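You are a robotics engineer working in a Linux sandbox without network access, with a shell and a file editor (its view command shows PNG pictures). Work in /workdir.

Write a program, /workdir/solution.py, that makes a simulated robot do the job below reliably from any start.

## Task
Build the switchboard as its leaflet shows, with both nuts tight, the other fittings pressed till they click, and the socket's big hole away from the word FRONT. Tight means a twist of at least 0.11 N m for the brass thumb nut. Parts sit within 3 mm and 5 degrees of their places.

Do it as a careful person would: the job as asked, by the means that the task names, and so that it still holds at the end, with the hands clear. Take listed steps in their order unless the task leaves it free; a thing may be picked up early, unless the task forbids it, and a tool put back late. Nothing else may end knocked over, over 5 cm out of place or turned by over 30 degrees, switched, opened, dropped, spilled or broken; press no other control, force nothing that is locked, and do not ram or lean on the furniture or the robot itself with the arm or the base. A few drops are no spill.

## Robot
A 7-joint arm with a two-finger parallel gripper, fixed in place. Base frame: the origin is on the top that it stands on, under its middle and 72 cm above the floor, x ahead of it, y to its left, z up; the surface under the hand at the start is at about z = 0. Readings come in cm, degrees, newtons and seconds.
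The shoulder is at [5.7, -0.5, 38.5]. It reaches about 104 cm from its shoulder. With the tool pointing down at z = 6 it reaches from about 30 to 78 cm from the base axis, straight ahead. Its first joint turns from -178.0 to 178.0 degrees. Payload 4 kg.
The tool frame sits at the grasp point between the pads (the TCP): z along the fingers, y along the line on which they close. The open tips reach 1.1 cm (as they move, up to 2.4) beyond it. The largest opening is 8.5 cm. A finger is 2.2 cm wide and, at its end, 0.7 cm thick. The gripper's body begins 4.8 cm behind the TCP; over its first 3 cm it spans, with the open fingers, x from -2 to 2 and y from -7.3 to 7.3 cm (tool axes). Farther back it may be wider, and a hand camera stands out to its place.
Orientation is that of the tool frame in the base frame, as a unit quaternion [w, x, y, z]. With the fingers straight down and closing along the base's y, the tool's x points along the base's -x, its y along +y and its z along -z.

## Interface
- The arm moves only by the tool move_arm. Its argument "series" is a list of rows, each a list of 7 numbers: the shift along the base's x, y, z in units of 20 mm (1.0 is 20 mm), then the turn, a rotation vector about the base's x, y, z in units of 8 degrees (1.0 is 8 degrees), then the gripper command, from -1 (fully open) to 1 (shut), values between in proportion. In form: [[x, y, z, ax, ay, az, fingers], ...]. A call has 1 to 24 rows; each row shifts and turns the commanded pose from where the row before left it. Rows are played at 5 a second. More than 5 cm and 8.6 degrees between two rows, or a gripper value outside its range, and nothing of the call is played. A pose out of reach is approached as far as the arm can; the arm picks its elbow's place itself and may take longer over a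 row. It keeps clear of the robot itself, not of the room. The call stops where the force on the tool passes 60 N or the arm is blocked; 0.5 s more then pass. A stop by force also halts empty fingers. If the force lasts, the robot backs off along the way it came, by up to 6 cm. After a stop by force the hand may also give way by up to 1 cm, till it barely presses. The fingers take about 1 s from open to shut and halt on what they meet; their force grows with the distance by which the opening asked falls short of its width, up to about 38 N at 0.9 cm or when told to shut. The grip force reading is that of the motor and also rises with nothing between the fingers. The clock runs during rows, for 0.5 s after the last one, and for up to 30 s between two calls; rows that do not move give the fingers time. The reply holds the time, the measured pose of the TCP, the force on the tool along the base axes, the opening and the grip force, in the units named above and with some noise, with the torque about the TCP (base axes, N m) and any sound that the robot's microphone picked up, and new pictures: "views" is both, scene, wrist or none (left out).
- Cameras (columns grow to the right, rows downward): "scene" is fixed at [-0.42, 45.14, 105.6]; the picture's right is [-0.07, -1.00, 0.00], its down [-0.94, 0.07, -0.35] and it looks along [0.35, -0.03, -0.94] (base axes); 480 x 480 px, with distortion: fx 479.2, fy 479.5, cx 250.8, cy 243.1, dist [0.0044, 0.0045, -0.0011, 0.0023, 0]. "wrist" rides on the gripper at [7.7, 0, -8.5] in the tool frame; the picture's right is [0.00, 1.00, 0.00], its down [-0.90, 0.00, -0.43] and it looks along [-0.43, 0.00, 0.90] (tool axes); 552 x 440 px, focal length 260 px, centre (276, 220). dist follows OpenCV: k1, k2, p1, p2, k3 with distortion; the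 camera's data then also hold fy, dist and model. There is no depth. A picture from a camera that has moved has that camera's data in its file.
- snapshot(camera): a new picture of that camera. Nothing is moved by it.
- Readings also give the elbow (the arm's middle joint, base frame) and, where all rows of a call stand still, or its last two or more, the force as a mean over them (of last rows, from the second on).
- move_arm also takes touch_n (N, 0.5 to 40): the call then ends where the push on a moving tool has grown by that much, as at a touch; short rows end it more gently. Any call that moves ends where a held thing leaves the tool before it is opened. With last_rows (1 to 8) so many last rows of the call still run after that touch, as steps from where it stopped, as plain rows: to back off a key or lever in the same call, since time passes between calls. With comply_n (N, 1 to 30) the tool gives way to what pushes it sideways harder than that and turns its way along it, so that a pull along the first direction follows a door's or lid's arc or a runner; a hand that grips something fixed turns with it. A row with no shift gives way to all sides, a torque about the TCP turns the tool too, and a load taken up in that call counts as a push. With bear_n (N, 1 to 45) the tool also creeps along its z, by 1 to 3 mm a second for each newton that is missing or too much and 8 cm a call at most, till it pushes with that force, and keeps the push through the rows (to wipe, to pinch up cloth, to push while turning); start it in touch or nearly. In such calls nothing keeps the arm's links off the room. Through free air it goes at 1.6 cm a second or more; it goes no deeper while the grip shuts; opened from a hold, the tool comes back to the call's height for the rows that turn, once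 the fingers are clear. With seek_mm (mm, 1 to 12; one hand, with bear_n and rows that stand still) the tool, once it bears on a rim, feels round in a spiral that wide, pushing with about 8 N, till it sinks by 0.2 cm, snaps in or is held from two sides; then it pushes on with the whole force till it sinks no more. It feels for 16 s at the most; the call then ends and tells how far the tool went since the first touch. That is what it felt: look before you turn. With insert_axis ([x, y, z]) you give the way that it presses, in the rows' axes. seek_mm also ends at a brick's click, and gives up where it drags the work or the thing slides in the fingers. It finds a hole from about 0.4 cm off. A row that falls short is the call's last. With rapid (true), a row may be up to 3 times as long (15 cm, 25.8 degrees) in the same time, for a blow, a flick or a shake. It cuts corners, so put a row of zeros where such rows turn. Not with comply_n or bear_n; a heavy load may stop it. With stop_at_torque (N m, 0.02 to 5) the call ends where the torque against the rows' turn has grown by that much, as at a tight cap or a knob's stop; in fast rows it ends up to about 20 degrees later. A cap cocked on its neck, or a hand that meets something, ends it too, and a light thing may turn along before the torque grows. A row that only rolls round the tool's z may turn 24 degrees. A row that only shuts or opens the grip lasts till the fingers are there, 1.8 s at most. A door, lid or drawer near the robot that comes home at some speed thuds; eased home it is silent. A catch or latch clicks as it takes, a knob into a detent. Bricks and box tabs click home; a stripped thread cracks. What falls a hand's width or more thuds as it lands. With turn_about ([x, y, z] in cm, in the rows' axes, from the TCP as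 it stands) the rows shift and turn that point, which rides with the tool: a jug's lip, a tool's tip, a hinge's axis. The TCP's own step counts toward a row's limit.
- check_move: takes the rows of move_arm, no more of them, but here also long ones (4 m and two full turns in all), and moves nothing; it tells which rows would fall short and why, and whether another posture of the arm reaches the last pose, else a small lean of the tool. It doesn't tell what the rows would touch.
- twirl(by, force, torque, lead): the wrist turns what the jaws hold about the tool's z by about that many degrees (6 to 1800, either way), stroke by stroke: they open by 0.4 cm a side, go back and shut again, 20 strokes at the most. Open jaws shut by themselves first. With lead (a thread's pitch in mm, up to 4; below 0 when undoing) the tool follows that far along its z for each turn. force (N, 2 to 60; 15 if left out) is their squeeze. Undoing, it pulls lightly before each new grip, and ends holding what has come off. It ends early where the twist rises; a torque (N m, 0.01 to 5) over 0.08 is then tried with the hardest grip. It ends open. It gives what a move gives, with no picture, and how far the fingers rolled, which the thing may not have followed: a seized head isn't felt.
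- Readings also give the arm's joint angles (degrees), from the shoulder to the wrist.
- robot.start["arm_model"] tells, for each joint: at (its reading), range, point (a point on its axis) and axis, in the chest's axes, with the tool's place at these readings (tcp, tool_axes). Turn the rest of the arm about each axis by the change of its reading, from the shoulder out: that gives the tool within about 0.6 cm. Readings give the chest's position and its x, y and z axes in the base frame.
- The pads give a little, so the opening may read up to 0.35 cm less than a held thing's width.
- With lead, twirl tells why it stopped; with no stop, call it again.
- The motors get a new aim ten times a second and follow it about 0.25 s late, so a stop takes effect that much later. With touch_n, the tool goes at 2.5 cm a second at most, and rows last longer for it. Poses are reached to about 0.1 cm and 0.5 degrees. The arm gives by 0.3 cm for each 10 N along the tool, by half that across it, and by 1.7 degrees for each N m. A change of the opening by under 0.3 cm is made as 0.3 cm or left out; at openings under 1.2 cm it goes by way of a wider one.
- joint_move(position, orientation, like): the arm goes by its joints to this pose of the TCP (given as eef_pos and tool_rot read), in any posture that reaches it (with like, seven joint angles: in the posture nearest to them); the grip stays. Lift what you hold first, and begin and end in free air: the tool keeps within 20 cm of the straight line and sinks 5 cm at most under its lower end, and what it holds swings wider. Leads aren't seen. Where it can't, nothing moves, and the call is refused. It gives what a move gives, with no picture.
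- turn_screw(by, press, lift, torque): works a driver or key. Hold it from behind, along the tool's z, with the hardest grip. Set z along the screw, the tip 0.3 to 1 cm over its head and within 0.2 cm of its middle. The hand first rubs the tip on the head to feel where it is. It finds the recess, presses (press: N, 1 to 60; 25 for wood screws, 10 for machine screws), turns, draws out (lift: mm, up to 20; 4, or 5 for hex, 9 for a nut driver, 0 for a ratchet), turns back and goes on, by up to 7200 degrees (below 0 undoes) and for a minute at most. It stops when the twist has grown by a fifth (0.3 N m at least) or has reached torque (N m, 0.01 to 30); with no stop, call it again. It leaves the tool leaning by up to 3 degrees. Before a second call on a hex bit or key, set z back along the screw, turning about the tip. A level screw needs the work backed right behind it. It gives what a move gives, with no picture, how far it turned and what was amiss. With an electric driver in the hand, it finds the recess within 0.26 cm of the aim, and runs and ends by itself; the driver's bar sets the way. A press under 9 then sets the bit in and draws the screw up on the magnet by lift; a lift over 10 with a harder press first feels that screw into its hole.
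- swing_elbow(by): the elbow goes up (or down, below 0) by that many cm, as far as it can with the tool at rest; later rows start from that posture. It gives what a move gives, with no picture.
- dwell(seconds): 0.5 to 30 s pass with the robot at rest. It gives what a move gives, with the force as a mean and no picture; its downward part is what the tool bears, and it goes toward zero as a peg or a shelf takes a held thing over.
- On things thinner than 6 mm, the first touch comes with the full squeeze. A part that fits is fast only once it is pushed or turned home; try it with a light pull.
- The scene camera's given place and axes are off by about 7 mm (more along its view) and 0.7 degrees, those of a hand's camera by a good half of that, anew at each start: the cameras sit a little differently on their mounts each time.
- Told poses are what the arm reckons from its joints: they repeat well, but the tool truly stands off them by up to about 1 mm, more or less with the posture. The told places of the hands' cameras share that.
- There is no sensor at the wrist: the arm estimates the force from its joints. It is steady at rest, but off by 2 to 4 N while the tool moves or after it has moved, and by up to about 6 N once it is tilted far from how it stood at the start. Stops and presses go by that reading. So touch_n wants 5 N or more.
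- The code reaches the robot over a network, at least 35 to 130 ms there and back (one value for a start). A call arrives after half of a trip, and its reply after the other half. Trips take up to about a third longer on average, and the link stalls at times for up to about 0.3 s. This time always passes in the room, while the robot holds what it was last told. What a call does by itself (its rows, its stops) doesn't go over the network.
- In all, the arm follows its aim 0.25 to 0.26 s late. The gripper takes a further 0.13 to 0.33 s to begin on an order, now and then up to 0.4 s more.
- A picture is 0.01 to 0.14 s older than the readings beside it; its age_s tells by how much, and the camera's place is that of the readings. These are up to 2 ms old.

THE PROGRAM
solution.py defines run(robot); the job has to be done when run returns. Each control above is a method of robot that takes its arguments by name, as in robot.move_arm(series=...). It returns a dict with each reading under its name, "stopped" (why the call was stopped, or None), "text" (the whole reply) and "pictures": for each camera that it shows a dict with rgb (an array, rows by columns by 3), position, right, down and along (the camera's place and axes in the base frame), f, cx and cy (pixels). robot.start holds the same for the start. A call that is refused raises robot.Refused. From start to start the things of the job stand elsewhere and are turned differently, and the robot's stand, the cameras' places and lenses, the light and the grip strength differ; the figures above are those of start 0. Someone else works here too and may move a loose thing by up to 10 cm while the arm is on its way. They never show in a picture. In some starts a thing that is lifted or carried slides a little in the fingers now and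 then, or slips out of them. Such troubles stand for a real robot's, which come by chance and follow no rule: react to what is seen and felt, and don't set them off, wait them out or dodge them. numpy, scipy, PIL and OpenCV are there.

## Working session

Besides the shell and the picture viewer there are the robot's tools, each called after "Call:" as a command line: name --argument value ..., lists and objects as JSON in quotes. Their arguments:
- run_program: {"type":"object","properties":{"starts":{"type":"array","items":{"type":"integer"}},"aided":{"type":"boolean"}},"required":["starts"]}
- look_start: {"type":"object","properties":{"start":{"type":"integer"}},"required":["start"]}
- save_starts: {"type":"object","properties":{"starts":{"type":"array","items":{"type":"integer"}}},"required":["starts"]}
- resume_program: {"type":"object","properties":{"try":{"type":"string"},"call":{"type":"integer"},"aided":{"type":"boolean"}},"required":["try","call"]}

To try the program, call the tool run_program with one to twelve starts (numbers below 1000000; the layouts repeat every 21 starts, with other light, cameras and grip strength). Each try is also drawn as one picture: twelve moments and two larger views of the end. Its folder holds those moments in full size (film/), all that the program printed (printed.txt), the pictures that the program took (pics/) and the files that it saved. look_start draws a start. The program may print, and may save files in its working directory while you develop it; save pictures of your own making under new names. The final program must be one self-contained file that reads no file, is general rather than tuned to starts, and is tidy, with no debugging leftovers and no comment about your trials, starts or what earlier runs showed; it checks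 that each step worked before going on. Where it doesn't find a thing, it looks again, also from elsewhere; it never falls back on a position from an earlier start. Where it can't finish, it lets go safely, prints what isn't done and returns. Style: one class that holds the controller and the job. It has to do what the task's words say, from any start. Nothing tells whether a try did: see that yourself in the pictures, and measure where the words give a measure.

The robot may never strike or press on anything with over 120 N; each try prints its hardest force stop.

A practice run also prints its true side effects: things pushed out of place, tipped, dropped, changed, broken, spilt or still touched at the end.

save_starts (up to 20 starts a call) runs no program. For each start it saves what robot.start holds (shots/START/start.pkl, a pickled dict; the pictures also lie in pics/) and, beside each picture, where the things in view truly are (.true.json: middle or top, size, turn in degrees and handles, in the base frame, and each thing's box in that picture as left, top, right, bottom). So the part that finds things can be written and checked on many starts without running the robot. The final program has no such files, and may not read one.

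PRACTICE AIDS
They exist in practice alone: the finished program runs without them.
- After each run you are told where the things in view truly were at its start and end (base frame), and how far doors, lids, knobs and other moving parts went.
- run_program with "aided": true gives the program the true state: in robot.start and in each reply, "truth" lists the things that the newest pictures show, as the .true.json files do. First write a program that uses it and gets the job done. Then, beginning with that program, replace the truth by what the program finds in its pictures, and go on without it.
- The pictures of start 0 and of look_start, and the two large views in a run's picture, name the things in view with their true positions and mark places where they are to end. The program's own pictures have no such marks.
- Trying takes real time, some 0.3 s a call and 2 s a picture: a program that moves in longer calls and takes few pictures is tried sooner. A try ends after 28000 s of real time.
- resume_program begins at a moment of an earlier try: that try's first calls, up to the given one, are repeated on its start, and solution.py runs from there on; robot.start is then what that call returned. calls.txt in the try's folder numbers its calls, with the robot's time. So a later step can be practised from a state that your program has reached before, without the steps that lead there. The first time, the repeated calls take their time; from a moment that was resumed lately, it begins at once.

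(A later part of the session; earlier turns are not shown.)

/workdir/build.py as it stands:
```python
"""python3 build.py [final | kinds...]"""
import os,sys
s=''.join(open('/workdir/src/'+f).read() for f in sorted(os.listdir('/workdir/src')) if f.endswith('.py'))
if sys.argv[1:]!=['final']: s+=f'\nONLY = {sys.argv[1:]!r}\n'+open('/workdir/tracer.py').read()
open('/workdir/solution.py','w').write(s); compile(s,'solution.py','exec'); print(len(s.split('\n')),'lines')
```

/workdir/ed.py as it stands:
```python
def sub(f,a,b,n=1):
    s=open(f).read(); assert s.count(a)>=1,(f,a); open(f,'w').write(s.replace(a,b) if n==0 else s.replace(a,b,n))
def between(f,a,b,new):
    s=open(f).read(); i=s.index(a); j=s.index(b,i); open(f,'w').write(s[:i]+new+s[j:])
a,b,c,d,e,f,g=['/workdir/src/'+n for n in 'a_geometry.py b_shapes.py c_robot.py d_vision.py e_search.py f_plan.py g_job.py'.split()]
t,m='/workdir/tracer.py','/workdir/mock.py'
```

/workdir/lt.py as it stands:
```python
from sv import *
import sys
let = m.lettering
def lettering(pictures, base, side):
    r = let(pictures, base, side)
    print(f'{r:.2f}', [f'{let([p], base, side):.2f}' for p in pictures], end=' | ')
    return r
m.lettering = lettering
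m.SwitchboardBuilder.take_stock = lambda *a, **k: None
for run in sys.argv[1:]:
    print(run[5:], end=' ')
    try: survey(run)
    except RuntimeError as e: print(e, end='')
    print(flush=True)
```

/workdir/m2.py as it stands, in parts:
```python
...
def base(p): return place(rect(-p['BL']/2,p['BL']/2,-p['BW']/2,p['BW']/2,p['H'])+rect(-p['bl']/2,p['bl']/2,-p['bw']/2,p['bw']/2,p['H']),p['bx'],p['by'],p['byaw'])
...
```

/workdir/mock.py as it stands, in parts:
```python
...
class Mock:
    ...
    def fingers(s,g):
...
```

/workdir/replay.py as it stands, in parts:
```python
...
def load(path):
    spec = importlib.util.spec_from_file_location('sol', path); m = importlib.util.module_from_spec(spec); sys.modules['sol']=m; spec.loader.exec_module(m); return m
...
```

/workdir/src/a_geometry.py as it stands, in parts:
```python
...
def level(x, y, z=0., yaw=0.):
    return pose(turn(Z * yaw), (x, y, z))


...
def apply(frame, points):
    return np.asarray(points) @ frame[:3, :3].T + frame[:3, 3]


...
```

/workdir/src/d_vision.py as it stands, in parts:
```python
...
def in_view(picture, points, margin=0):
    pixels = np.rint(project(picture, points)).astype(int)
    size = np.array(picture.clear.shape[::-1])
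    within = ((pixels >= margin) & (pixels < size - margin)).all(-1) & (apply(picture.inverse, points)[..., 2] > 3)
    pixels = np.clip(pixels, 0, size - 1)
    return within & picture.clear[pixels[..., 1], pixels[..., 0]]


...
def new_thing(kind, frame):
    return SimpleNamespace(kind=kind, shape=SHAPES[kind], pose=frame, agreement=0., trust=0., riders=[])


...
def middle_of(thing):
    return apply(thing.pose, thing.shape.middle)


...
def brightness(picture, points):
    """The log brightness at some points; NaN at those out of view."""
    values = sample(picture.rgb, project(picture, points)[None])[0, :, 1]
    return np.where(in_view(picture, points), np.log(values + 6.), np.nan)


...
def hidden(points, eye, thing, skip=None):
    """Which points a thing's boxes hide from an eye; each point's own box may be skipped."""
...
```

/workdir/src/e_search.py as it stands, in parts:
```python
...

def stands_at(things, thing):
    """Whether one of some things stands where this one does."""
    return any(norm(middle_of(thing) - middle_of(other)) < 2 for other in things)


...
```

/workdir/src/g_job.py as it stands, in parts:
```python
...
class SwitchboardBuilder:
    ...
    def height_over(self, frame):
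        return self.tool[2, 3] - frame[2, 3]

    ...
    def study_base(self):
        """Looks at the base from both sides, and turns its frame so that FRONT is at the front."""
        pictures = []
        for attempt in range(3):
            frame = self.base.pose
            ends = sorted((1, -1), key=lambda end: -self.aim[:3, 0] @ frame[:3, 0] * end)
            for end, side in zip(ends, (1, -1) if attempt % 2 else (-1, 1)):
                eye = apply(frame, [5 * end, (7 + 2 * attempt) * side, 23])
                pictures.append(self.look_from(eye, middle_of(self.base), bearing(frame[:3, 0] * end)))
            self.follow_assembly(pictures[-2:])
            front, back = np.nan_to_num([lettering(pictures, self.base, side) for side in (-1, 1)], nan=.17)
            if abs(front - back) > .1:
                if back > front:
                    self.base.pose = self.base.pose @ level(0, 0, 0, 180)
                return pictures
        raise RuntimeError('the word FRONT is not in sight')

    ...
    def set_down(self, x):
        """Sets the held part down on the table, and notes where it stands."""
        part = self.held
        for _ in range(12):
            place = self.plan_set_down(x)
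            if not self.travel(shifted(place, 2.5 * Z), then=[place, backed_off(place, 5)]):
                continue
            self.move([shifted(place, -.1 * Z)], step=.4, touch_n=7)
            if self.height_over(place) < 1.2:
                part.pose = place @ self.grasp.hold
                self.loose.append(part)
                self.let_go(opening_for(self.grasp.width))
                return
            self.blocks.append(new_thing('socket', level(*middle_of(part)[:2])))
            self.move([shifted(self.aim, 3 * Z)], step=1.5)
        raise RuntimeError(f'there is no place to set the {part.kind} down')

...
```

```bash
cd /workdir; cat > e46.py <<'EOF'
from ed import *
between(e, 'def lettering(', 'def stands_at(', '''def lettering(pictures, base, side):
    """How much darker the base's board is where the word FRONT would be on this side; NaN if out of sight."""
    along = np.linspace(-3, 3, 61)
    strip = apply(base.pose, [(x, side * y, 1.22) for x in along for y in (3.2, 3.45, 3.7)])
    word, flanks = np.abs(along) < 1.25, np.abs(along) > 1.55
    darkness = [np.nan]
    for picture in pictures:
        if in_view(picture, strip).all() and not hidden(strip, picture.camera[:3, 3], base).any():
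            profile = brightness(picture, strip).reshape(-1, 3).mean(1)
            shading = np.polyval(np.polyfit(along[flanks], profile[flanks], 2), along)
            darkness.append((shading - profile)[word].mean())
    return np.fmax.reduce(darkness)


''')
sub(g, "for side in (-1, 1)], nan=.17)", "for side in (-1, 1)], nan=.2)")
sub(g, "if abs(front - back) > .1:", "if abs(front - back) > .12:")
sub(g, '''        """Sets the held part down on the table, and notes where it stands."""
        part = self.held
        for _ in range(12):
''', '''        """Sets the held part down on the table, and notes where it stands.

        An early touch may be a thing in the way; if it comes again elsewhere, the part hangs low in the fingers.
        """
        part, slack = self.held, 1.2
        for _ in range(12):
''')
sub(g, '''            if self.height_over(place) < 1.2:
                part.pose''', '''            if self.height_over(place) < slack:
                part.pose''')
sub(g, '''            self.blocks.append(new_thing('socket', level(*middle_of(part)[:2])))
''', '''            slack = self.height_over(place) + .6
            self.blocks.append(new_thing('socket', level(*middle_of(part)[:2])))
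''')
EOF
PYTHONPATH=. python3 e46.py; python3 build.py; export OMP_NUM_THREADS=1 OPENBLAS_NUM_THREADS=1; python3 lt.py runs/031_start* | tr -d "'"; sed -n 1,35p runs/031_start123/trace.txt | cut -c1-200;  sed -n 189,286p runs/031_start123/trace.txt | cut -c1-200
```

```text
1966 lines
031_start116 -0.01 [-0.01, nan] | 0.66 [nan, 0.66] | 
031_start117 -0.03 [-0.03, nan] | 0.55 [nan, 0.55] | 
031_start118 -0.02 [-0.02, nan] | 0.53 [nan, 0.53] | 
031_start119 -0.06 [-0.06, nan] | 0.61 [nan, 0.61] | 
031_start120 0.06 [0.06, nan] | 0.58 [nan, 0.58] | 
031_start121 0.08 [0.08, nan] | 0.58 [nan, 0.58] | 
031_start122 -0.01 [-0.01, nan] | 0.42 [nan, 0.42] | 
031_start123 -0.11 [nan, -0.11] | nan [nan, nan] | 
031_start124 -0.10 [-0.10, nan] | 0.68 [nan, 0.68] | 
031_start125 -0.13 [-0.13, nan] | 0.62 [nan, 0.62] | 
031_start126 -0.05 [-0.05, nan] | 0.74 [nan, 0.74] | 
031_start127 -0.01 [-0.01, nan] | 0.31 [nan, 0.31] | 
  #2 move_ {} z33.17 F[0.2, -0.5, -0.7] w8.53 stops so far: 1 | stopped in row 4: the arm was blocked (arm near the robot's body); the commanded pose is now the measured one
  #3 move_ {} z32.75 F[0.1, 1.9, -0.7] w8.53 stops so far: 1
  #4 move_ {} z32.71 F[-0.5, 1.6, -0.4] w8.53 stops so far: 1
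  #5 move_ {} z32.69 F[-1.5, 0.6, -0.8] w8.53 stops so far: 1
  #6 move_ {} z31.97 F[0.4, -0.5, -0.9] w8.53 stops so far: 1
  #7 move_ {} z31.91 F[0.6, -1.2, -1.0] w8.53 stops so far: 1
  #8 move_ {} z31.92 F[0.4, 0.0, -0.5] w8.53 stops so far: 1
  #9 move_ {} z31.93 F[-0.3, 0.4, -0.2] w8.53 stops so far: 1
  #10 move_ {} z32.71 F[1.6, -0.2, -0.1] w8.53 stops so far: 1
#10 t24 calibrate([8], (5, 4, 3, 2)) -> None [-0.22  0.01 -0.65] [0.31 0.03 0.04]
  #12 move_ {} z14.47 F[0.2, 1.1, 0.1] w8.53 stops so far: 1
#12 t32 travel() -> True P[32.09 35.8  14.48][ 0.  0. 36.] q[ 48  39  -8 106   9  35  28] 
  #14 move_ {} z14.55 F[0.5, 1.4, -0.8] w8.53 stops so far: 1
#14 t38 travel() -> True P[14.66 39.6  14.47][   0.    0. -138.] q[ 102   39   35  115  -37   37 -102] 
#14 t38 follow_assembly([2]) -> True base[25.37 38.22  3.7 ] y92.3 up1.00 ag0.74 tr1.16
#14 t38 calibrate([10], (4, 3, 2, 2)) -> None [-0.16  0.03 -0.65] [0.34 0.02 0.09]
#14 t38 take_stock([8], [25.37 38.2   3.69], 65) -> None 
    grid[11.55 35.3   0.39] y-82.4 up1.00 ag0.74 tr0.85
    cover[36.01 32.8   0.63] y86.0 up1.00 ag0.72 tr1.07
    charger[30.56 66.87  1.09] y24.9 up0.05 ag0.59 tr1.17
    knob[26.13 59.89  0.75] y-0.2 up1.00 ag0.60 tr1.10
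    rocker[37.41 64.55  1.1 ] y-80.4 up0.05 ag0.56 tr1.07
    rocker[36.04 55.44  1.1 ] y-36.5 up0.05 ag0.55 tr1.06
    rocker[41.32 13.98  1.1 ] y-153.3 up0.05 ag0.61 tr1.05
    socket[36.32 81.12  1.79] y-22.8 up1.00 ag0.53 tr1.05
    nut[13.49 63.31  0.45] y-0.0 up1.00 ag0.47 tr1.03
    nut[14.4  15.56  0.45] y-0.2 up1.00 ag0.43 tr1.03
    terminal[23.39 79.06  0.75] y104.2 up1.00 ag0.54 tr0.98
    regulator[11.21 56.08  2.35] y35.3 up1.00 ag0.47 tr0.92
    rocker[30.03 10.56  1.1 ] y-152.1 up0.05 ag0.54 tr0.87
    hint knob[29.58  3.27  0.75] y3.7 up1.00 ag0.33 tr0.64
    hint knob[23.65  3.29  0.75] y5.0 up1.00 ag0.30 tr0.42
    hint charger[ 30.68 -20.09   1.09] y0.3 up0.05 ag0.34 tr0.37
    hint regulator[44.33 22.92  2.35] y-0.2 up1.00 ag0.29 tr0.19
===== ('terminal', 0) t=37.7
===== ('rocker', -9.4) t=568.0
#119 t568 plan_grasp() -> grasp[24. 30.  3. -1.  8.  4.] fin0 p-8 sk0 w4.5 c204 
  #121 move_ {} z9.87 F[-0.4, 0.1, -0.6] w6.09 stops so far: 1
#121 t572 travel() -> True P[30.12 10.6   9.82][-1.  8.  4.] q[ 23  38  -2 133   6  17  -2] 
#121 t572 recognise() -> rocker[30.04 10.53  1.1 ] y-152.7 up0.05 ag0.75 tr1.25 
#121 t572 plan_grasp() -> grasp[24. 30.  3. -0.  8.  3.] fin0 p-8 sk0 w4.5 c202 
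  #123 move_ {} z7.88 F[0.2, -0.2, 0.9] w6.05 stops so far: 1
  #124 move_ {'touch_n': 10} z2.87 F[0.5, -0.4, 1.3] w6.05 stops so far: 1
  #125 move_ {} z2.89 F[0.6, -0.3, 1.5] w4.49 stops so far: 1
  #126 move_ {} z6.23 F[0.0, -0.3, -1.6] w4.49 stops so far: 1
#126 t579 take() -> True w4.49 [3.08 0.   1.48] rot[-57.08  -0.     0.  ]
#126 t579 plan_set_down(-9.4) -> P[12.54 33.66  2.89][-5.  6. 37.] 
  #128 move_ {} z5.37 F[-0.4, 0.6, 0.2] w4.49 stops so far: 1
#128 t585 travel() -> True P[12.54 33.66  5.39][-5.  6. 37.] q[ 75  49 -11 120  36  22   2] 
  #129 move_ {'touch_n': 7} z2.86 F[-1.2, -0.7, 3.7] w4.49 stops so far: 1
  #130 move_ {} z2.78 F[0.0, 0.1, 2.1] w6.09 stops so far: 1
  #131 move_ {} z8.28 F[-0.5, 0.4, -0.9] w6.09 stops so far: 1
#131 t590 plan_grasp() -> grasp[  67.   28.    3.   13.  -10. -127.] fin0 p-16 sk0 w4.5 c134 
  #133 move_ {} z9.63 F[1.4, -1.0, -0.4] w6.09 stops so far: 1
  #134 move_ {} z9.64 F[1.5, -0.6, 0.1] w6.09 stops so far: 1
#134 t598 travel() -> True P[13.77 31.54  9.58][  13.   -9. -124.] q[ 40  45 -31 139 -42 -12 -80] c73 max[ 73  62  38 140  52  32  78] end[ 38  62 -38 137 -43 -28 -74] room16@30/31 elbow[36. 23. 57.]
#134 t598 recognise() -> indicator[11.79 34.55  1.1 ] y-60.1 up0.05 ag0.87 tr1.45 
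#134 t598 plan_grasp() -> grasp[  65.   30.    3.   15.   -6. -114.] fin0 p-16 sk12 w4.5 c138 
  #136 move_ {} z7.71 F[0.1, 0.3, 1.0] w6.87 stops so far: 1
  #137 move_ {'touch_n': 10} z2.93 F[1.0, 0.5, 1.3] w6.87 stops so far: 1
  #138 move_ {} z2.93 F[0.6, 0.4, 1.4] w4.69 stops so far: 1
  #139 move_ {} z6.18 F[0.1, 1.1, -1.4] w4.69 stops so far: 1
#139 t606 take() -> True w4.69 [-2.78  0.    2.81] rot[54.17  0.   -0.  ]
#139 t606 plan_set_down(-9.4) -> P[12.89 30.49  3.54][ -27.   66. -158.] 
  #141 move_ {} z5.94 F[-3.6, 0.1, 0.7] w4.69 stops so far: 1
#141 t612 travel() -> True P[12.89 30.49  6.04][ -27.   66. -158.] q[ 116   88   36   71   -7   94 -144] 
  #142 move_ {'touch_n': 7} z3.92 F[-3.2, 0.3, 3.1] w4.69 stops so far: 1 | stopped in row 7: the force on the tool changed by as much as was asked; 's line, as far along as the tool got
  #143 move_ {} z3.92 F[-3.4, 0.6, 1.7] w6.05 stops so far: 1
  #144 move_ {} z6.71 F[-3.7, -0.9, 0.2] w6.05 stops so far: 1
#144 t617 plan_grasp() -> grasp[ 63.  63.   3.  -3.   1. -10.] fin0 p0 sk0 w3.7 c206 
  #145 swing q[ 100   84    2   61   18  103 -166]
  #147 move_ {} z14.2 F[0.8, -0.3, -0.8] w5.24 stops so far: 1
  #148 move_ {} z9.56 F[0.1, 0.4, 1.3] w5.24 stops so far: 1
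#148 t628 travel() -> True P[35.63 55.74  9.59][ -3.   1. -10.] q[ 53  65 -24  61  29  60 -26] c73 max[100  84  39  98  45 104 171] end[ 48  73 -36  60  45  59 -34] room9@0/30 elbow[-1. 41. 43.]
#148 t628 recognise() -> rocker[36.05 55.45  1.1 ] y-35.8 up0.05 ag0.79 tr1.36 
#148 t628 plan_grasp() -> grasp[63. 63.  3. -3.  0. -9.] fin0 p0 sk0 w3.7 c200 
  #150 move_ {} z7.58 F[0.1, -0.5, 1.0] w5.24 stops so far: 1
  #151 move_ {'touch_n': 10} z2.58 F[0.1, -0.2, 0.8] w5.24 stops so far: 1
  #152 move_ {} z2.56 F[0.0, -0.1, 0.8] w3.88 stops so far: 1
  #153 move_ {} z5.86 F[-0.1, 0.5, -1.3] w3.88 stops so far: 1
#153 t636 take() -> True w3.88 [ 0.1  -1.85  1.47] rot[-0.  57.3  0. ]
#153 t636 plan_set_down(-9.4) -> P[ 9.34 39.75  2.56][-3. -0.  2.] 
  #155 move_ {} z5.03 F[-0.1, -0.4, 0.8] w3.88 stops so far: 1
#155 t641 travel() -> True P[ 9.34 39.75  5.06][-3. -0.  2.] q[ 74  51 -19 116  50  23 -45] 
  #156 move_ {'touch_n': 7} z2.59 F[-0.4, -1.1, 4.0] w3.88 stops so far: 1
  #157 move_ {} z2.47 F[-0.3, -0.1, 1.1] w5.27 stops so far: 1
  #158 move_ {} z8.04 F[0.6, 0.2, -0.8] w5.27 stops so far: 1
#158 t645 plan_grasp() -> grasp[ 71.  42.   3.  15.   5. -71.] fin0 p-16 sk0 w4.5 c127 
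  #160 move_ {} z9.62 F[-0.1, -0.1, -0.8] w6.09 stops so far: 1
#160 t650 travel() -> True P[12.87 39.85  9.58][ 15.   6. -69.] q[ 52  49 -24 110   6  30 -75] 
#160 t650 recognise() -> rocker[ 9.14 39.88  1.1 ] y-0.4 up0.05 ag0.92 tr1.43 
#160 t650 plan_grasp() -> grasp[ 72.  42.   3.  15.   5. -72.] fin0 p-16 sk0 w4.5 c124 
  #162 move_ {} z7.67 F[1.1, 0.1, 0.0] w6.09 stops so far: 1
  #163 move_ {'touch_n': 10} z2.85 F[1.1, -1.0, 0.4] w6.09 stops so far: 1
  #164 move_ {} z2.9 F[1.0, -1.0, 0.1] w4.49 stops so far: 1
  #165 move_ {} z6.17 F[-0.9, 1.3, -0.8] w4.49 stops so far: 1
#165 t657 take() -> True w4.49 [-2.64  0.    2.74] rot[54.17  0.   -0.  ]
#165 t657 plan_set_down(-9.4) -> P[33.65  8.87  3.39][ -62.   35. -119.] 
  #167 move_ {} z5.93 F[-4.3, 0.1, 0.9] w4.49 stops so far: 1
#167 t664 travel() -> True P[33.65  8.87  5.89][ -62.   35. -119.] q[ 113   92   37  124   17   24 -153] c95 max[ 99  89  29 135  56  49 190] end[  99   83   15  118   47   44 -185] room10@23/25 elbow
  #168 move_ {'touch_n': 7} z3.35 F[-4.4, 0.7, 1.3] w4.49 stops so far: 1
  #169 move_ {} z3.36 F[-4.4, 0.7, 1.6] w6.09 stops so far: 1
  #170 move_ {} z6.15 F[-3.0, -0.3, -0.2] w6.09 stops so far: 1
#170 t669 plan_grasp() -> grasp[  9.  33.   5.   6.   5. -49.] fin1 p-8 sk0 w4.5 c5 
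  #171 swing q[ 108   85   26  121   36   36 -172]
  #173 move_ {} z11.72 F[-1.4, 0.3, 0.0] w6.09 stops so far: 1
  #174 move_ {} z11.75 F[0.0, -0.7, -0.3] w6.09 stops so far: 1
#174 t679 travel() -> True P[35.65  7.2  11.71][  6.   5. -48.] q[ -5  37 -16 128  10  22 -59] 
#174 t679 recognise() -> rocker[34.74  7.59  1.92] y139.5 up1.00 ag0.76 tr1.24 
#174 t679 plan_grasp() -> grasp[  9.  32.   5.   6.   5. -49.] fin1 p-8 sk0 w4.5 c4 
  #176 move_ {} z9.75 F[0.3, -0.9, 0.9] w6.09 stops so far: 1
  #177 move_ {'touch_n': 10} z4.77 F[0.8, 0.4, 0.7] w6.09 stops so far: 1
  #178 move_ {} z4.81 F[0.6, 0.3, 0.7] w4.49 stops so far: 1
  #179 move_ {} z8.1 F[0.3, -0.3, -2.7] w4.49 stops so far: 1
#179 t687 take() -> True w4.49 [0.74 0.   4.75] rot[-7.97  0.   -0.  ]
  #181 move_ {} z15.81 F[-0.2, -0.6, 1.7] w4.49 stops so far: 1
  #182 move_ {} z14.32 F[-0.2, -0.6, 0.5] w4.49 stops so far: 1
#182 t694 travel() -> True P[25.1  47.53 14.31][-3.  7. 22.] q[ 48  58 -43  82  41  66  -8] 
#182 t694 measure_hold(pic) -> True [ 0.64 -0.09  4.78] rot[-8.01  0.01 -0.  ] rocker[24.97 47.41 11.42] y-88.1 up1.00 ag0.90 tr1.24
#182 t694 follow_assembly([1]) -> True base[25.39 38.24  3.7 ] y-87.8 up1.00 ag0.35 tr1.16 grid[25.44 38.16  6.  ] y-87.9 up1.00 ag0.61 tr1.42
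  #183 move_ {} z14.33 F[-0.3, -1.4, -0.5] w4.49 stops so far: 1
  #184 move_ {'touch_n': 10} z11.52 F[-0.6, -1.0, 0.7] w4.49 stops so far: 1
  #185 move_ {} z11.57 F[-0.4, -0.9, 1.0] w4.49 stops so far: 1
  #186 move_ {} z11.57 F[-0.4, -0.9, 0.9] w4.49 stops so far: 1
#186 t701 settle(P[25.19 47.59 11.57][-3.  7. 22.]) -> None err[-0.01 -0.04  0.  ][-0.08  0.14 -0.17]
  #187 move_ {'touch_n': 7} z9.1 F[-0.3, 0.1, 1.4] w4.49 stops so far: 1 | stopped in row 11: the force on the tool changed by as much as was asked; 's line, as far along as the tool got
#187 t704 insert() -> True left[0.01 0.04 0.08]
  #188 move_ {'touch_n': 20} z8.99 F[0.0, 1.4, -0.7] w4.49 heard: snap | stops so far: 1 | stopped in row 9: the force on the tool changed by as much as was asked; 's line, as far along as the tool go
  #189 move_ {} z8.99 F[-0.3, 0.5, 1.1] w5.68 stops so far: 1
  #190 move_ {} z14.54 F[-0.6, -0.4, -1.2] w5.68 stops so far: 1
#190 t709 press_home() -> True 
#190 t709 complete(rocker, -9.4, 0) -> None 
===== ('rocker', -7.050000000000001) t=708.7
```

```bash
cd /workdir; python3 - <<'EOF'
import pickle, glob, numpy as np
np.set_printoptions(precision=2, suppress=True, linewidth=200)
for r in ('031_start123','030_start108','029_start102','028_start66'):
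    S=pickle.load(open(f'runs/{r}/start.pkl','rb')); L=pickle.load(open(f'runs/{r}/calls.pkl','rb'))
    print(r, S['eef_pos'], S['tool_rot'], S['joint angles'], S['elbow'])
    for name,k,o in L[:3]:
        print('  ', len(k['series']), np.array(k['series'][0]), o['t'], o['eef_pos'], o['joint angles'], o['elbow'], o['stopped'])
import re
for f in sorted(glob.glob('runs/0[23]*/calls.pkl')):
    if f[5:8] < '027': continue
    L=pickle.load(open(f,'rb'))
    s=[(n,o['stopped'][:70]) for n,(name,k,o) in enumerate(L,1) if o.get('stopped') and 'blocked' in o['stopped']]
    if s: print(f, s)
EOF
```

```text
031_start123 [1.06, 45.96, 33.21] [0.0, 0.0, 1.0, 0.0] [91.6, 24.8, -6.5, 89.0, 3.0, 66.4, 81.3] [6.09, 17.59, 76.7]
   1 [ 0.  0.  0.  0.  0.  0. -1.] 1.3 [1.06, 45.96, 33.21] [91.6, 24.8, -6.5, 89.0, 3.0, 66.4, 81.3] [6.09, 17.59, 76.7] None
   16 [ 0.  0.  0.  0.  0.  0. -1.] 3.0 [1.36, 45.95, 33.17] [86.6, 23.7, -12.9, 91.4, 5.9, 63.2, 73.0] [7.48, 16.71, 77.1] stopped in row 4: the arm was blocked (arm near the robot's body); the commanded pose is now the measured one
   19 [-0.  0.  0.  0. -0.  0. -1.] 7.4 [25.82, 40.6, 32.75] [72.8, 7.2, 10.4, 125.9, -8.5, 14.3, 8.8] [8.1, 5.0, 80.2] None
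030_start108 [7.07, 45.43, 32.38] [0.0, 0.0, 1.0, 0.0] [84.7, 24.2, -5.5, 91.5, 2.5, 64.4, 89.2] [8.1, 17.08, 76.9]
   1 [ 0.    0.    0.31  0.    0.    0.   -1.  ] 0.8 [7.09, 45.42, 33.06] [84.6, 23.8, -5.7, 90.8, 2.5, 65.5, 89.2] [8.11, 16.78, 77.0] None
   16 [-0.  0.  0.  0.  0.  0. -1.] 1.7 [7.08, 45.43, 33.02] [84.6, 23.8, -5.7, 90.8, 2.5, 65.5, 89.2] [8.11, 16.78, 77.0] stopped in row 2: the arm was blocked (arm near the robot's body); the commanded pose is now the measured one
   20 [ 0. -0.  0.  0.  0.  0. -1.] 2.6 [7.08, 45.43, 33.02] [84.6, 23.8, -5.6, 90.8, 2.5, 65.5, 89.2] [8.11, 16.78, 77.0] stopped in row 2: the arm was blocked (arm near the robot's body); the commanded pose is now the measured one
029_start102 [31.77, 44.09, 30.06] [0.0, 0.0, 1.0, 0.001] [54.8, 32.6, -7.7, 82.1, 4.5, 65.5, 116.8] [19.5, 18.22, 74.01]
   1 [ 0.    0.    1.47  0.    0.    0.   -1.  ] 0.9 [31.77, 44.09, 33.0] [54.5, 31.1, -8.2, 79.1, 4.4, 70.0, 116.9] [18.99, 17.29, 74.59] None
   16 [ 0.  0.  0.  0. -0.  0. -1.] 4.7 [4.45, 45.13, 32.63] [94.5, 7.4, 3.1, 126.0, -2.2, 13.7, 2.5] [6.1, 5.49, 80.18] None
   9 [ 0.  0.  0.  0.  0. -0. -1.] 7.1 [24.38, 41.21, 32.61] [78.5, 7.3, 14.3, 126.4, -9.9, 13.7, 10.2] [7.59, 5.31, 80.19] None
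028_start66 [38.58, 27.05, 24.79] [0.0, 0.0, 1.0, 0.0] [32.0, 26.7, -10.5, 104.3, 6.2, 49.5, 134.5] [22.21, 9.49, 76.12]
   2 [ 0.    0.    2.05  0.    0.    0.   -1.  ] 1.0 [38.54, 27.0, 33.14] [30.4, 20.2, -12.4, 96.7, 4.8, 63.4, 135.8] [18.71, 6.79, 78.0] None
   24 [-0.  0.  0.  0.  0.  0. -1.] 6.4 [50.59, 7.44, 32.8] [28.3, 7.1, 21.1, 126.5, -13.4, 14.1, 13.4] [11.1, 2.1, 80.21] None
   2 [ 0.  0.  0.  0.  0.  0. -1.] 7.3 [50.58, 7.47, 32.79] [28.3, 7.1, 21.1, 126.5, -13.4, 14.1, 13.4] [11.1, 2.1, 80.21] None
runs/027_start18/calls.pkl [(1, "stopped in row 1: the arm was blocked (arm near the robot's body); the"), (2, "stopped in row 4: the arm was blocked (arm near the robot's body); the")]
runs/027_start8/calls.pkl [(332, 'stopped in row 6: the arm was blocked (hand on something outside); the'), (335, 'stopped in row 7: the arm was blocked (hand on something outside); the'), (338, 'stopped in row 7: the arm was blocked (hand on something outside); the'), (341, 'stopped in row 10: the arm was blocked (hand on something outside); th'), (344, 'stopped in row 10: the arm was blocked (hand on something outside); th'), (347, 'stopped in row 10: the arm was blocked (hand on something outside); th')]
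runs/030_start108/calls.pkl [(2, "stopped in row 2: the arm was blocked (arm near the robot's body); the"), (3, "stopped in row 2: the arm was blocked (arm near the robot's body); the"), (400, "stopped in row 7: the arm was blocked (arm near the robot's body); the")]
runs/031_start123/calls.pkl [(2, "stopped in row 4: the arm was blocked (arm near the robot's body); the")]
```

```bash
cd /workdir; cat src/c_robot.py; cat src/a_geometry.py
```

```text
# ---------------------------------------------------------------------------------------------
# The arm and the hand

SHOULDER = np.array([6., 0., 38.48])
UPPER_ARM, FOREARM, HAND = 42.08, 31.44, 30.95
OPEN = 8.53
CAMERA = np.array([7.7, 0., -8.5])
STAND = np.array([(-20., -12., 5.8), (11.3, 20.3, 8.8)])
JOINT_AXES = (Z, Y, -Z, Y, -Z, Y, -Z)
JOINT_COMFORT = np.array([(-125, -8, -110, 0, -112, -28, -168), (125, 122, 110, 146, 112, 116, 168)])
LINK_LENGTHS = (0, UPPER_ARM, 0, FOREARM, 0, HAND, 0)


def tip_reach(opening):
    """How far the finger tips lie beyond the tool frame."""
    return np.sqrt(5.75 ** 2 - (3.7 - (OPEN - opening) / 2) ** 2) - 3.3


def tool_axes(heading, pitch=0.):
    """The hand with its camera side towards a heading, its fingers lifted that way by the pitch."""
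    return turn(Z * heading) @ turn(-Y * pitch) @ np.diag([1., -1., -1.])


def finger_pieces(opening):
    """Half thickness and outline (y, z in the tool frame) of a finger's pad, its back and its links."""
    y, z = opening / 2, tip_reach(opening)
    return [(1.1, [(y, z), (y + .7, z), (y + .7, z - 3.75), (y, z - 3.75)]),
            (.8, [(y + .7, z - .4), (y + 1.3, z - 1.2), (y + 1.4, z - 3.4), (y + 2.9, z - 4.5), (y + .2, z - 4.5)]),
            (1.5, [(y + .2, z - 4.1), (y + 3.1, z - 4.6), (max(y + 3.1, 6.), -6.), (6.8, -8.5), (.7, -7.7)])]


def hand_balls(opening):
    """Balls (x, y, z, radius in the tool frame) that cover the hand; the first twelve are the fingers' ends."""
    y, z = opening / 2, tip_reach(opening)
    finger = [(.6, y + .35, z - .5, .5), (.4, y + .65, z - 1.6, .75), (.4, y + .65, z - 2.9, .75),
              (.4, y + 1.7, z - 5.4, 1.4), (.4, 5.3, -7.3, 1.6)]
    return np.array([(i * x, j * y, z, radius) for x, y, z, radius in finger for i in (-1, 1) for j in (-1, 1)]
                    + [(0, 0, -10.4, 5.6), (0, 0, -15, 3.8)] + [(0, 0, -z, 4.7) for z in (19, 23, 27, HAND)]
                    + [(8.3, 0, -9.7, 2.5)] + [(5.5, y, -15.5, 2.5) for y in (-3, 0, 3)])


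def carried(tools, points):
    """Where points of the tool frame are for each of several poses."""
    return points @ tools[:, :3, :3].transpose(0, 2, 1) + tools[:, None, :3, 3]


def table_room(tools, opening):
    """How high the hand, but for the fingers' ends, stays over the table."""
    balls = hand_balls(opening)[12:]
    return (carried(tools, balls[:, :3])[..., 2] - balls[:, 3]).min(1)


def polar(tools):
    """Poses as the wrist's azimuth and radius, the tool's height, its lean (two angles) and its twist."""
    wrist = tools[:, :3, 3] - HAND * tools[:, :3, 2] - SHOULDER
    azimuth = bearing(wrist.T)
    local = turns(np.outer(-azimuth, Z)) @ tools[:, :3, :3] @ tool_axes(0)
    twist = np.degrees(np.arctan2(local[:, 1, 0] - local[:, 0, 1], local[:, 0, 0] + local[:, 1, 1]))
    lean = Rotation.from_matrix(local @ turns(np.outer(-twist, Z))).as_rotvec(degrees=True)
    return np.c_[azimuth, norm(wrist[:, :2], axis=1), tools[:, 2, 3], lean[:, :2], twist]


def from_polar(rows):
    around = turns(np.outer(rows[:, 0], Z))
    tools = np.tile(np.eye(4), (len(rows), 1, 1))
    tools[:, :3, :3] = around @ turns(rows[:, 3:6] * [1, 1, 0]) @ turns(np.outer(rows[:, 5], Z)) @ tool_axes(0)
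    tools[:, :3, 3] = SHOULDER + around[:, :, 0] * rows[:, 1:2] + HAND * tools[:, :3, 2]
    tools[:, 2, 3] = rows[:, 2]
    return tools


def forearm(tools):
    """The places of the wrist and of the raised elbow."""
    wrist = tools[:, :3, 3] - HAND * tools[:, :3, 2]
    distance = norm(wrist - SHOULDER, axis=1, keepdims=True)
    line = (wrist - SHOULDER) / distance
    up = Z - line * line[:, 2:]
    along = np.clip((UPPER_ARM ** 2 - FOREARM ** 2 + distance ** 2) / 2 / distance, 0, UPPER_ARM)
    return wrist, SHOULDER + along * line + np.sqrt(UPPER_ARM ** 2 - along ** 2) * up / norm(up, axis=1, keepdims=True)


def droop(tools):
    """How far the hand bends down from the line of the raised forearm, in the arm's plane."""
    wrist, elbow = forearm(tools)
    side = np.cross(Z, wrist - SHOULDER)
    sine = (np.cross(wrist - elbow, tools[:, :3, 2]) * side).sum(1) / norm(side, axis=1) / FOREARM
    return np.degrees(np.arcsin(np.clip(sine, -1, 1)))


def strain(tools):
    """How awkward poses are for the arm: 0 is easy, 50 and more is out of reach."""
    wrist, elbow = forearm(tools)
    distance = norm(wrist - SHOULDER, axis=1)
    bend = np.degrees(np.arccos(np.clip(((wrist - elbow) * tools[:, :3, 2]).sum(1) / FOREARM, -1, 1)))
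    azimuth, radius, *_, twist = polar(tools).T
    ahead = ((elbow - SHOULDER) * (wrist - SHOULDER))[:, :2].sum(1) / radius
    nearest = np.hypot(radius, np.maximum(np.abs(wrist[:, 2] + 1.5 - SHOULDER[2]) - 1.5, 0))
    slack = np.array([(nearest - 24.7) / 2, 72.6 - distance, (radius - 17) / 3, ahead / 3, (108 - bend) / 8,
                      (droop(tools) + 20) / 10, (101 - np.abs(azimuth)) / 2, (160 - np.abs(twist)) / 15])
    return (np.maximum(3 - slack, 0) + 50 * (slack < 0)).sum(0) + np.abs(twist) / 60


def links(joints):
    """The places and axes of the joints at some angles, and the pose of the arm's end."""
    frame, places, axes = pose(position=SHOULDER), [], []
    for angle, axis, length in zip(joints, JOINT_AXES, LINK_LENGTHS):
        places.append(frame[:3, 3])
        axes.append(frame[:3, :3] @ axis)
        frame = frame @ pose(turn(axis * angle)) @ pose(position=Z * length)
    return np.array(places), np.array(axes), frame


def postures(joints, path):
    """The joints' angles and places along a path, for an arm that follows it by the smallest steps."""
    angles, spots = [], []
    for goal in path @ inv(path[0]) @ links(joints)[2]:
        for _ in range(2):
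            places, axes, end = links(joints)
            slope = np.c_[np.cross(axes, end[:3, 3] - places) / 100, axes]
            miss = np.r_[np.degrees((goal - end)[:3, 3] / 100), turn_between(end, goal)]
            joints = joints + slope @ np.linalg.solve(slope.T @ slope + 1e-5 * np.eye(6), miss)
        angles.append(joints)
        spots.append(places)
    return np.array(angles), np.array(spots)


def difference(start, end):
    """The distance and the angle between two poses."""
    return norm(end[:3, 3] - start[:3, 3]), norm(turn_between(start, end))


def within(start, end, distance, angle):
    return bool((np.array(difference(start, end)) <= (distance, angle)).all())


def trace(corners):
    """Poses, a row apart, along straight lines between corners in polar terms."""
    rows = [corners[:1]]
    for start, end in zip(corners, corners[1:]):
        azimuth, radius, height, *lean, twist = end - start
        sweep = np.radians(azimuth) * (max(start[1], end[1]) + norm(start[3:5]) / 2)
        count = max((norm([sweep, radius, 1.5 * height]) + norm(lean) * .3) / 4.4, norm([*lean, azimuth + twist]) / 8)
        rows.append(np.linspace(start, end, int(np.ceil(count)) + 1)[1:])
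    return from_polar(np.vstack(rows))
"""Builds the switchboard as its leaflet shows.

Lengths are in cm, angles in degrees, and poses are 4 x 4 matrices in the robot's base frame.
A part's frame has its origin in the middle of its underside, x along the board (to the right as
seen from FRONT), y away from FRONT and z up.
"""
from contextlib import suppress
from functools import lru_cache
from itertools import product
from types import SimpleNamespace

import cv2
import numpy as np
from scipy.spatial.transform import Rotation

# ---------------------------------------------------------------------------------------------
# Poses

X, Y, Z = np.eye(3)
inv = np.linalg.inv
norm = np.linalg.norm


def pose(rotation=np.eye(3), position=(0, 0, 0)):
    matrix = np.eye(4)
    matrix[:3, :3], matrix[:3, 3] = rotation, position
    return matrix


def turn(vector):
    """The rotation matrix of a rotation vector."""
    return cv2.Rodrigues(np.radians(np.asarray(vector, float)))[0]


def turns(vectors):
    return Rotation.from_rotvec(vectors, degrees=True).as_matrix()


def turn_between(start, end):
    """The rotation vector, in the outer frame, that leads from one pose to another."""
    return Rotation.from_matrix(end[:3, :3] @ start[:3, :3].T).as_rotvec(degrees=True)


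def level(x, y, z=0., yaw=0.):
    return pose(turn(Z * yaw), (x, y, z))


def nudge(change):
    """The pose of three shifts and a rotation vector."""
    return pose(turn(change[3:6]), change[:3])


def shifted(frame, offset):
    return pose(frame[:3, :3], frame[:3, 3] + offset)


def apply(frame, points):
    return np.asarray(points) @ frame[:3, :3].T + frame[:3, 3]


def bearing(vector):
    return np.degrees(np.arctan2(vector[1], vector[0]))


def wrap(angle):
    return (angle + 180) % 360 - 180
```

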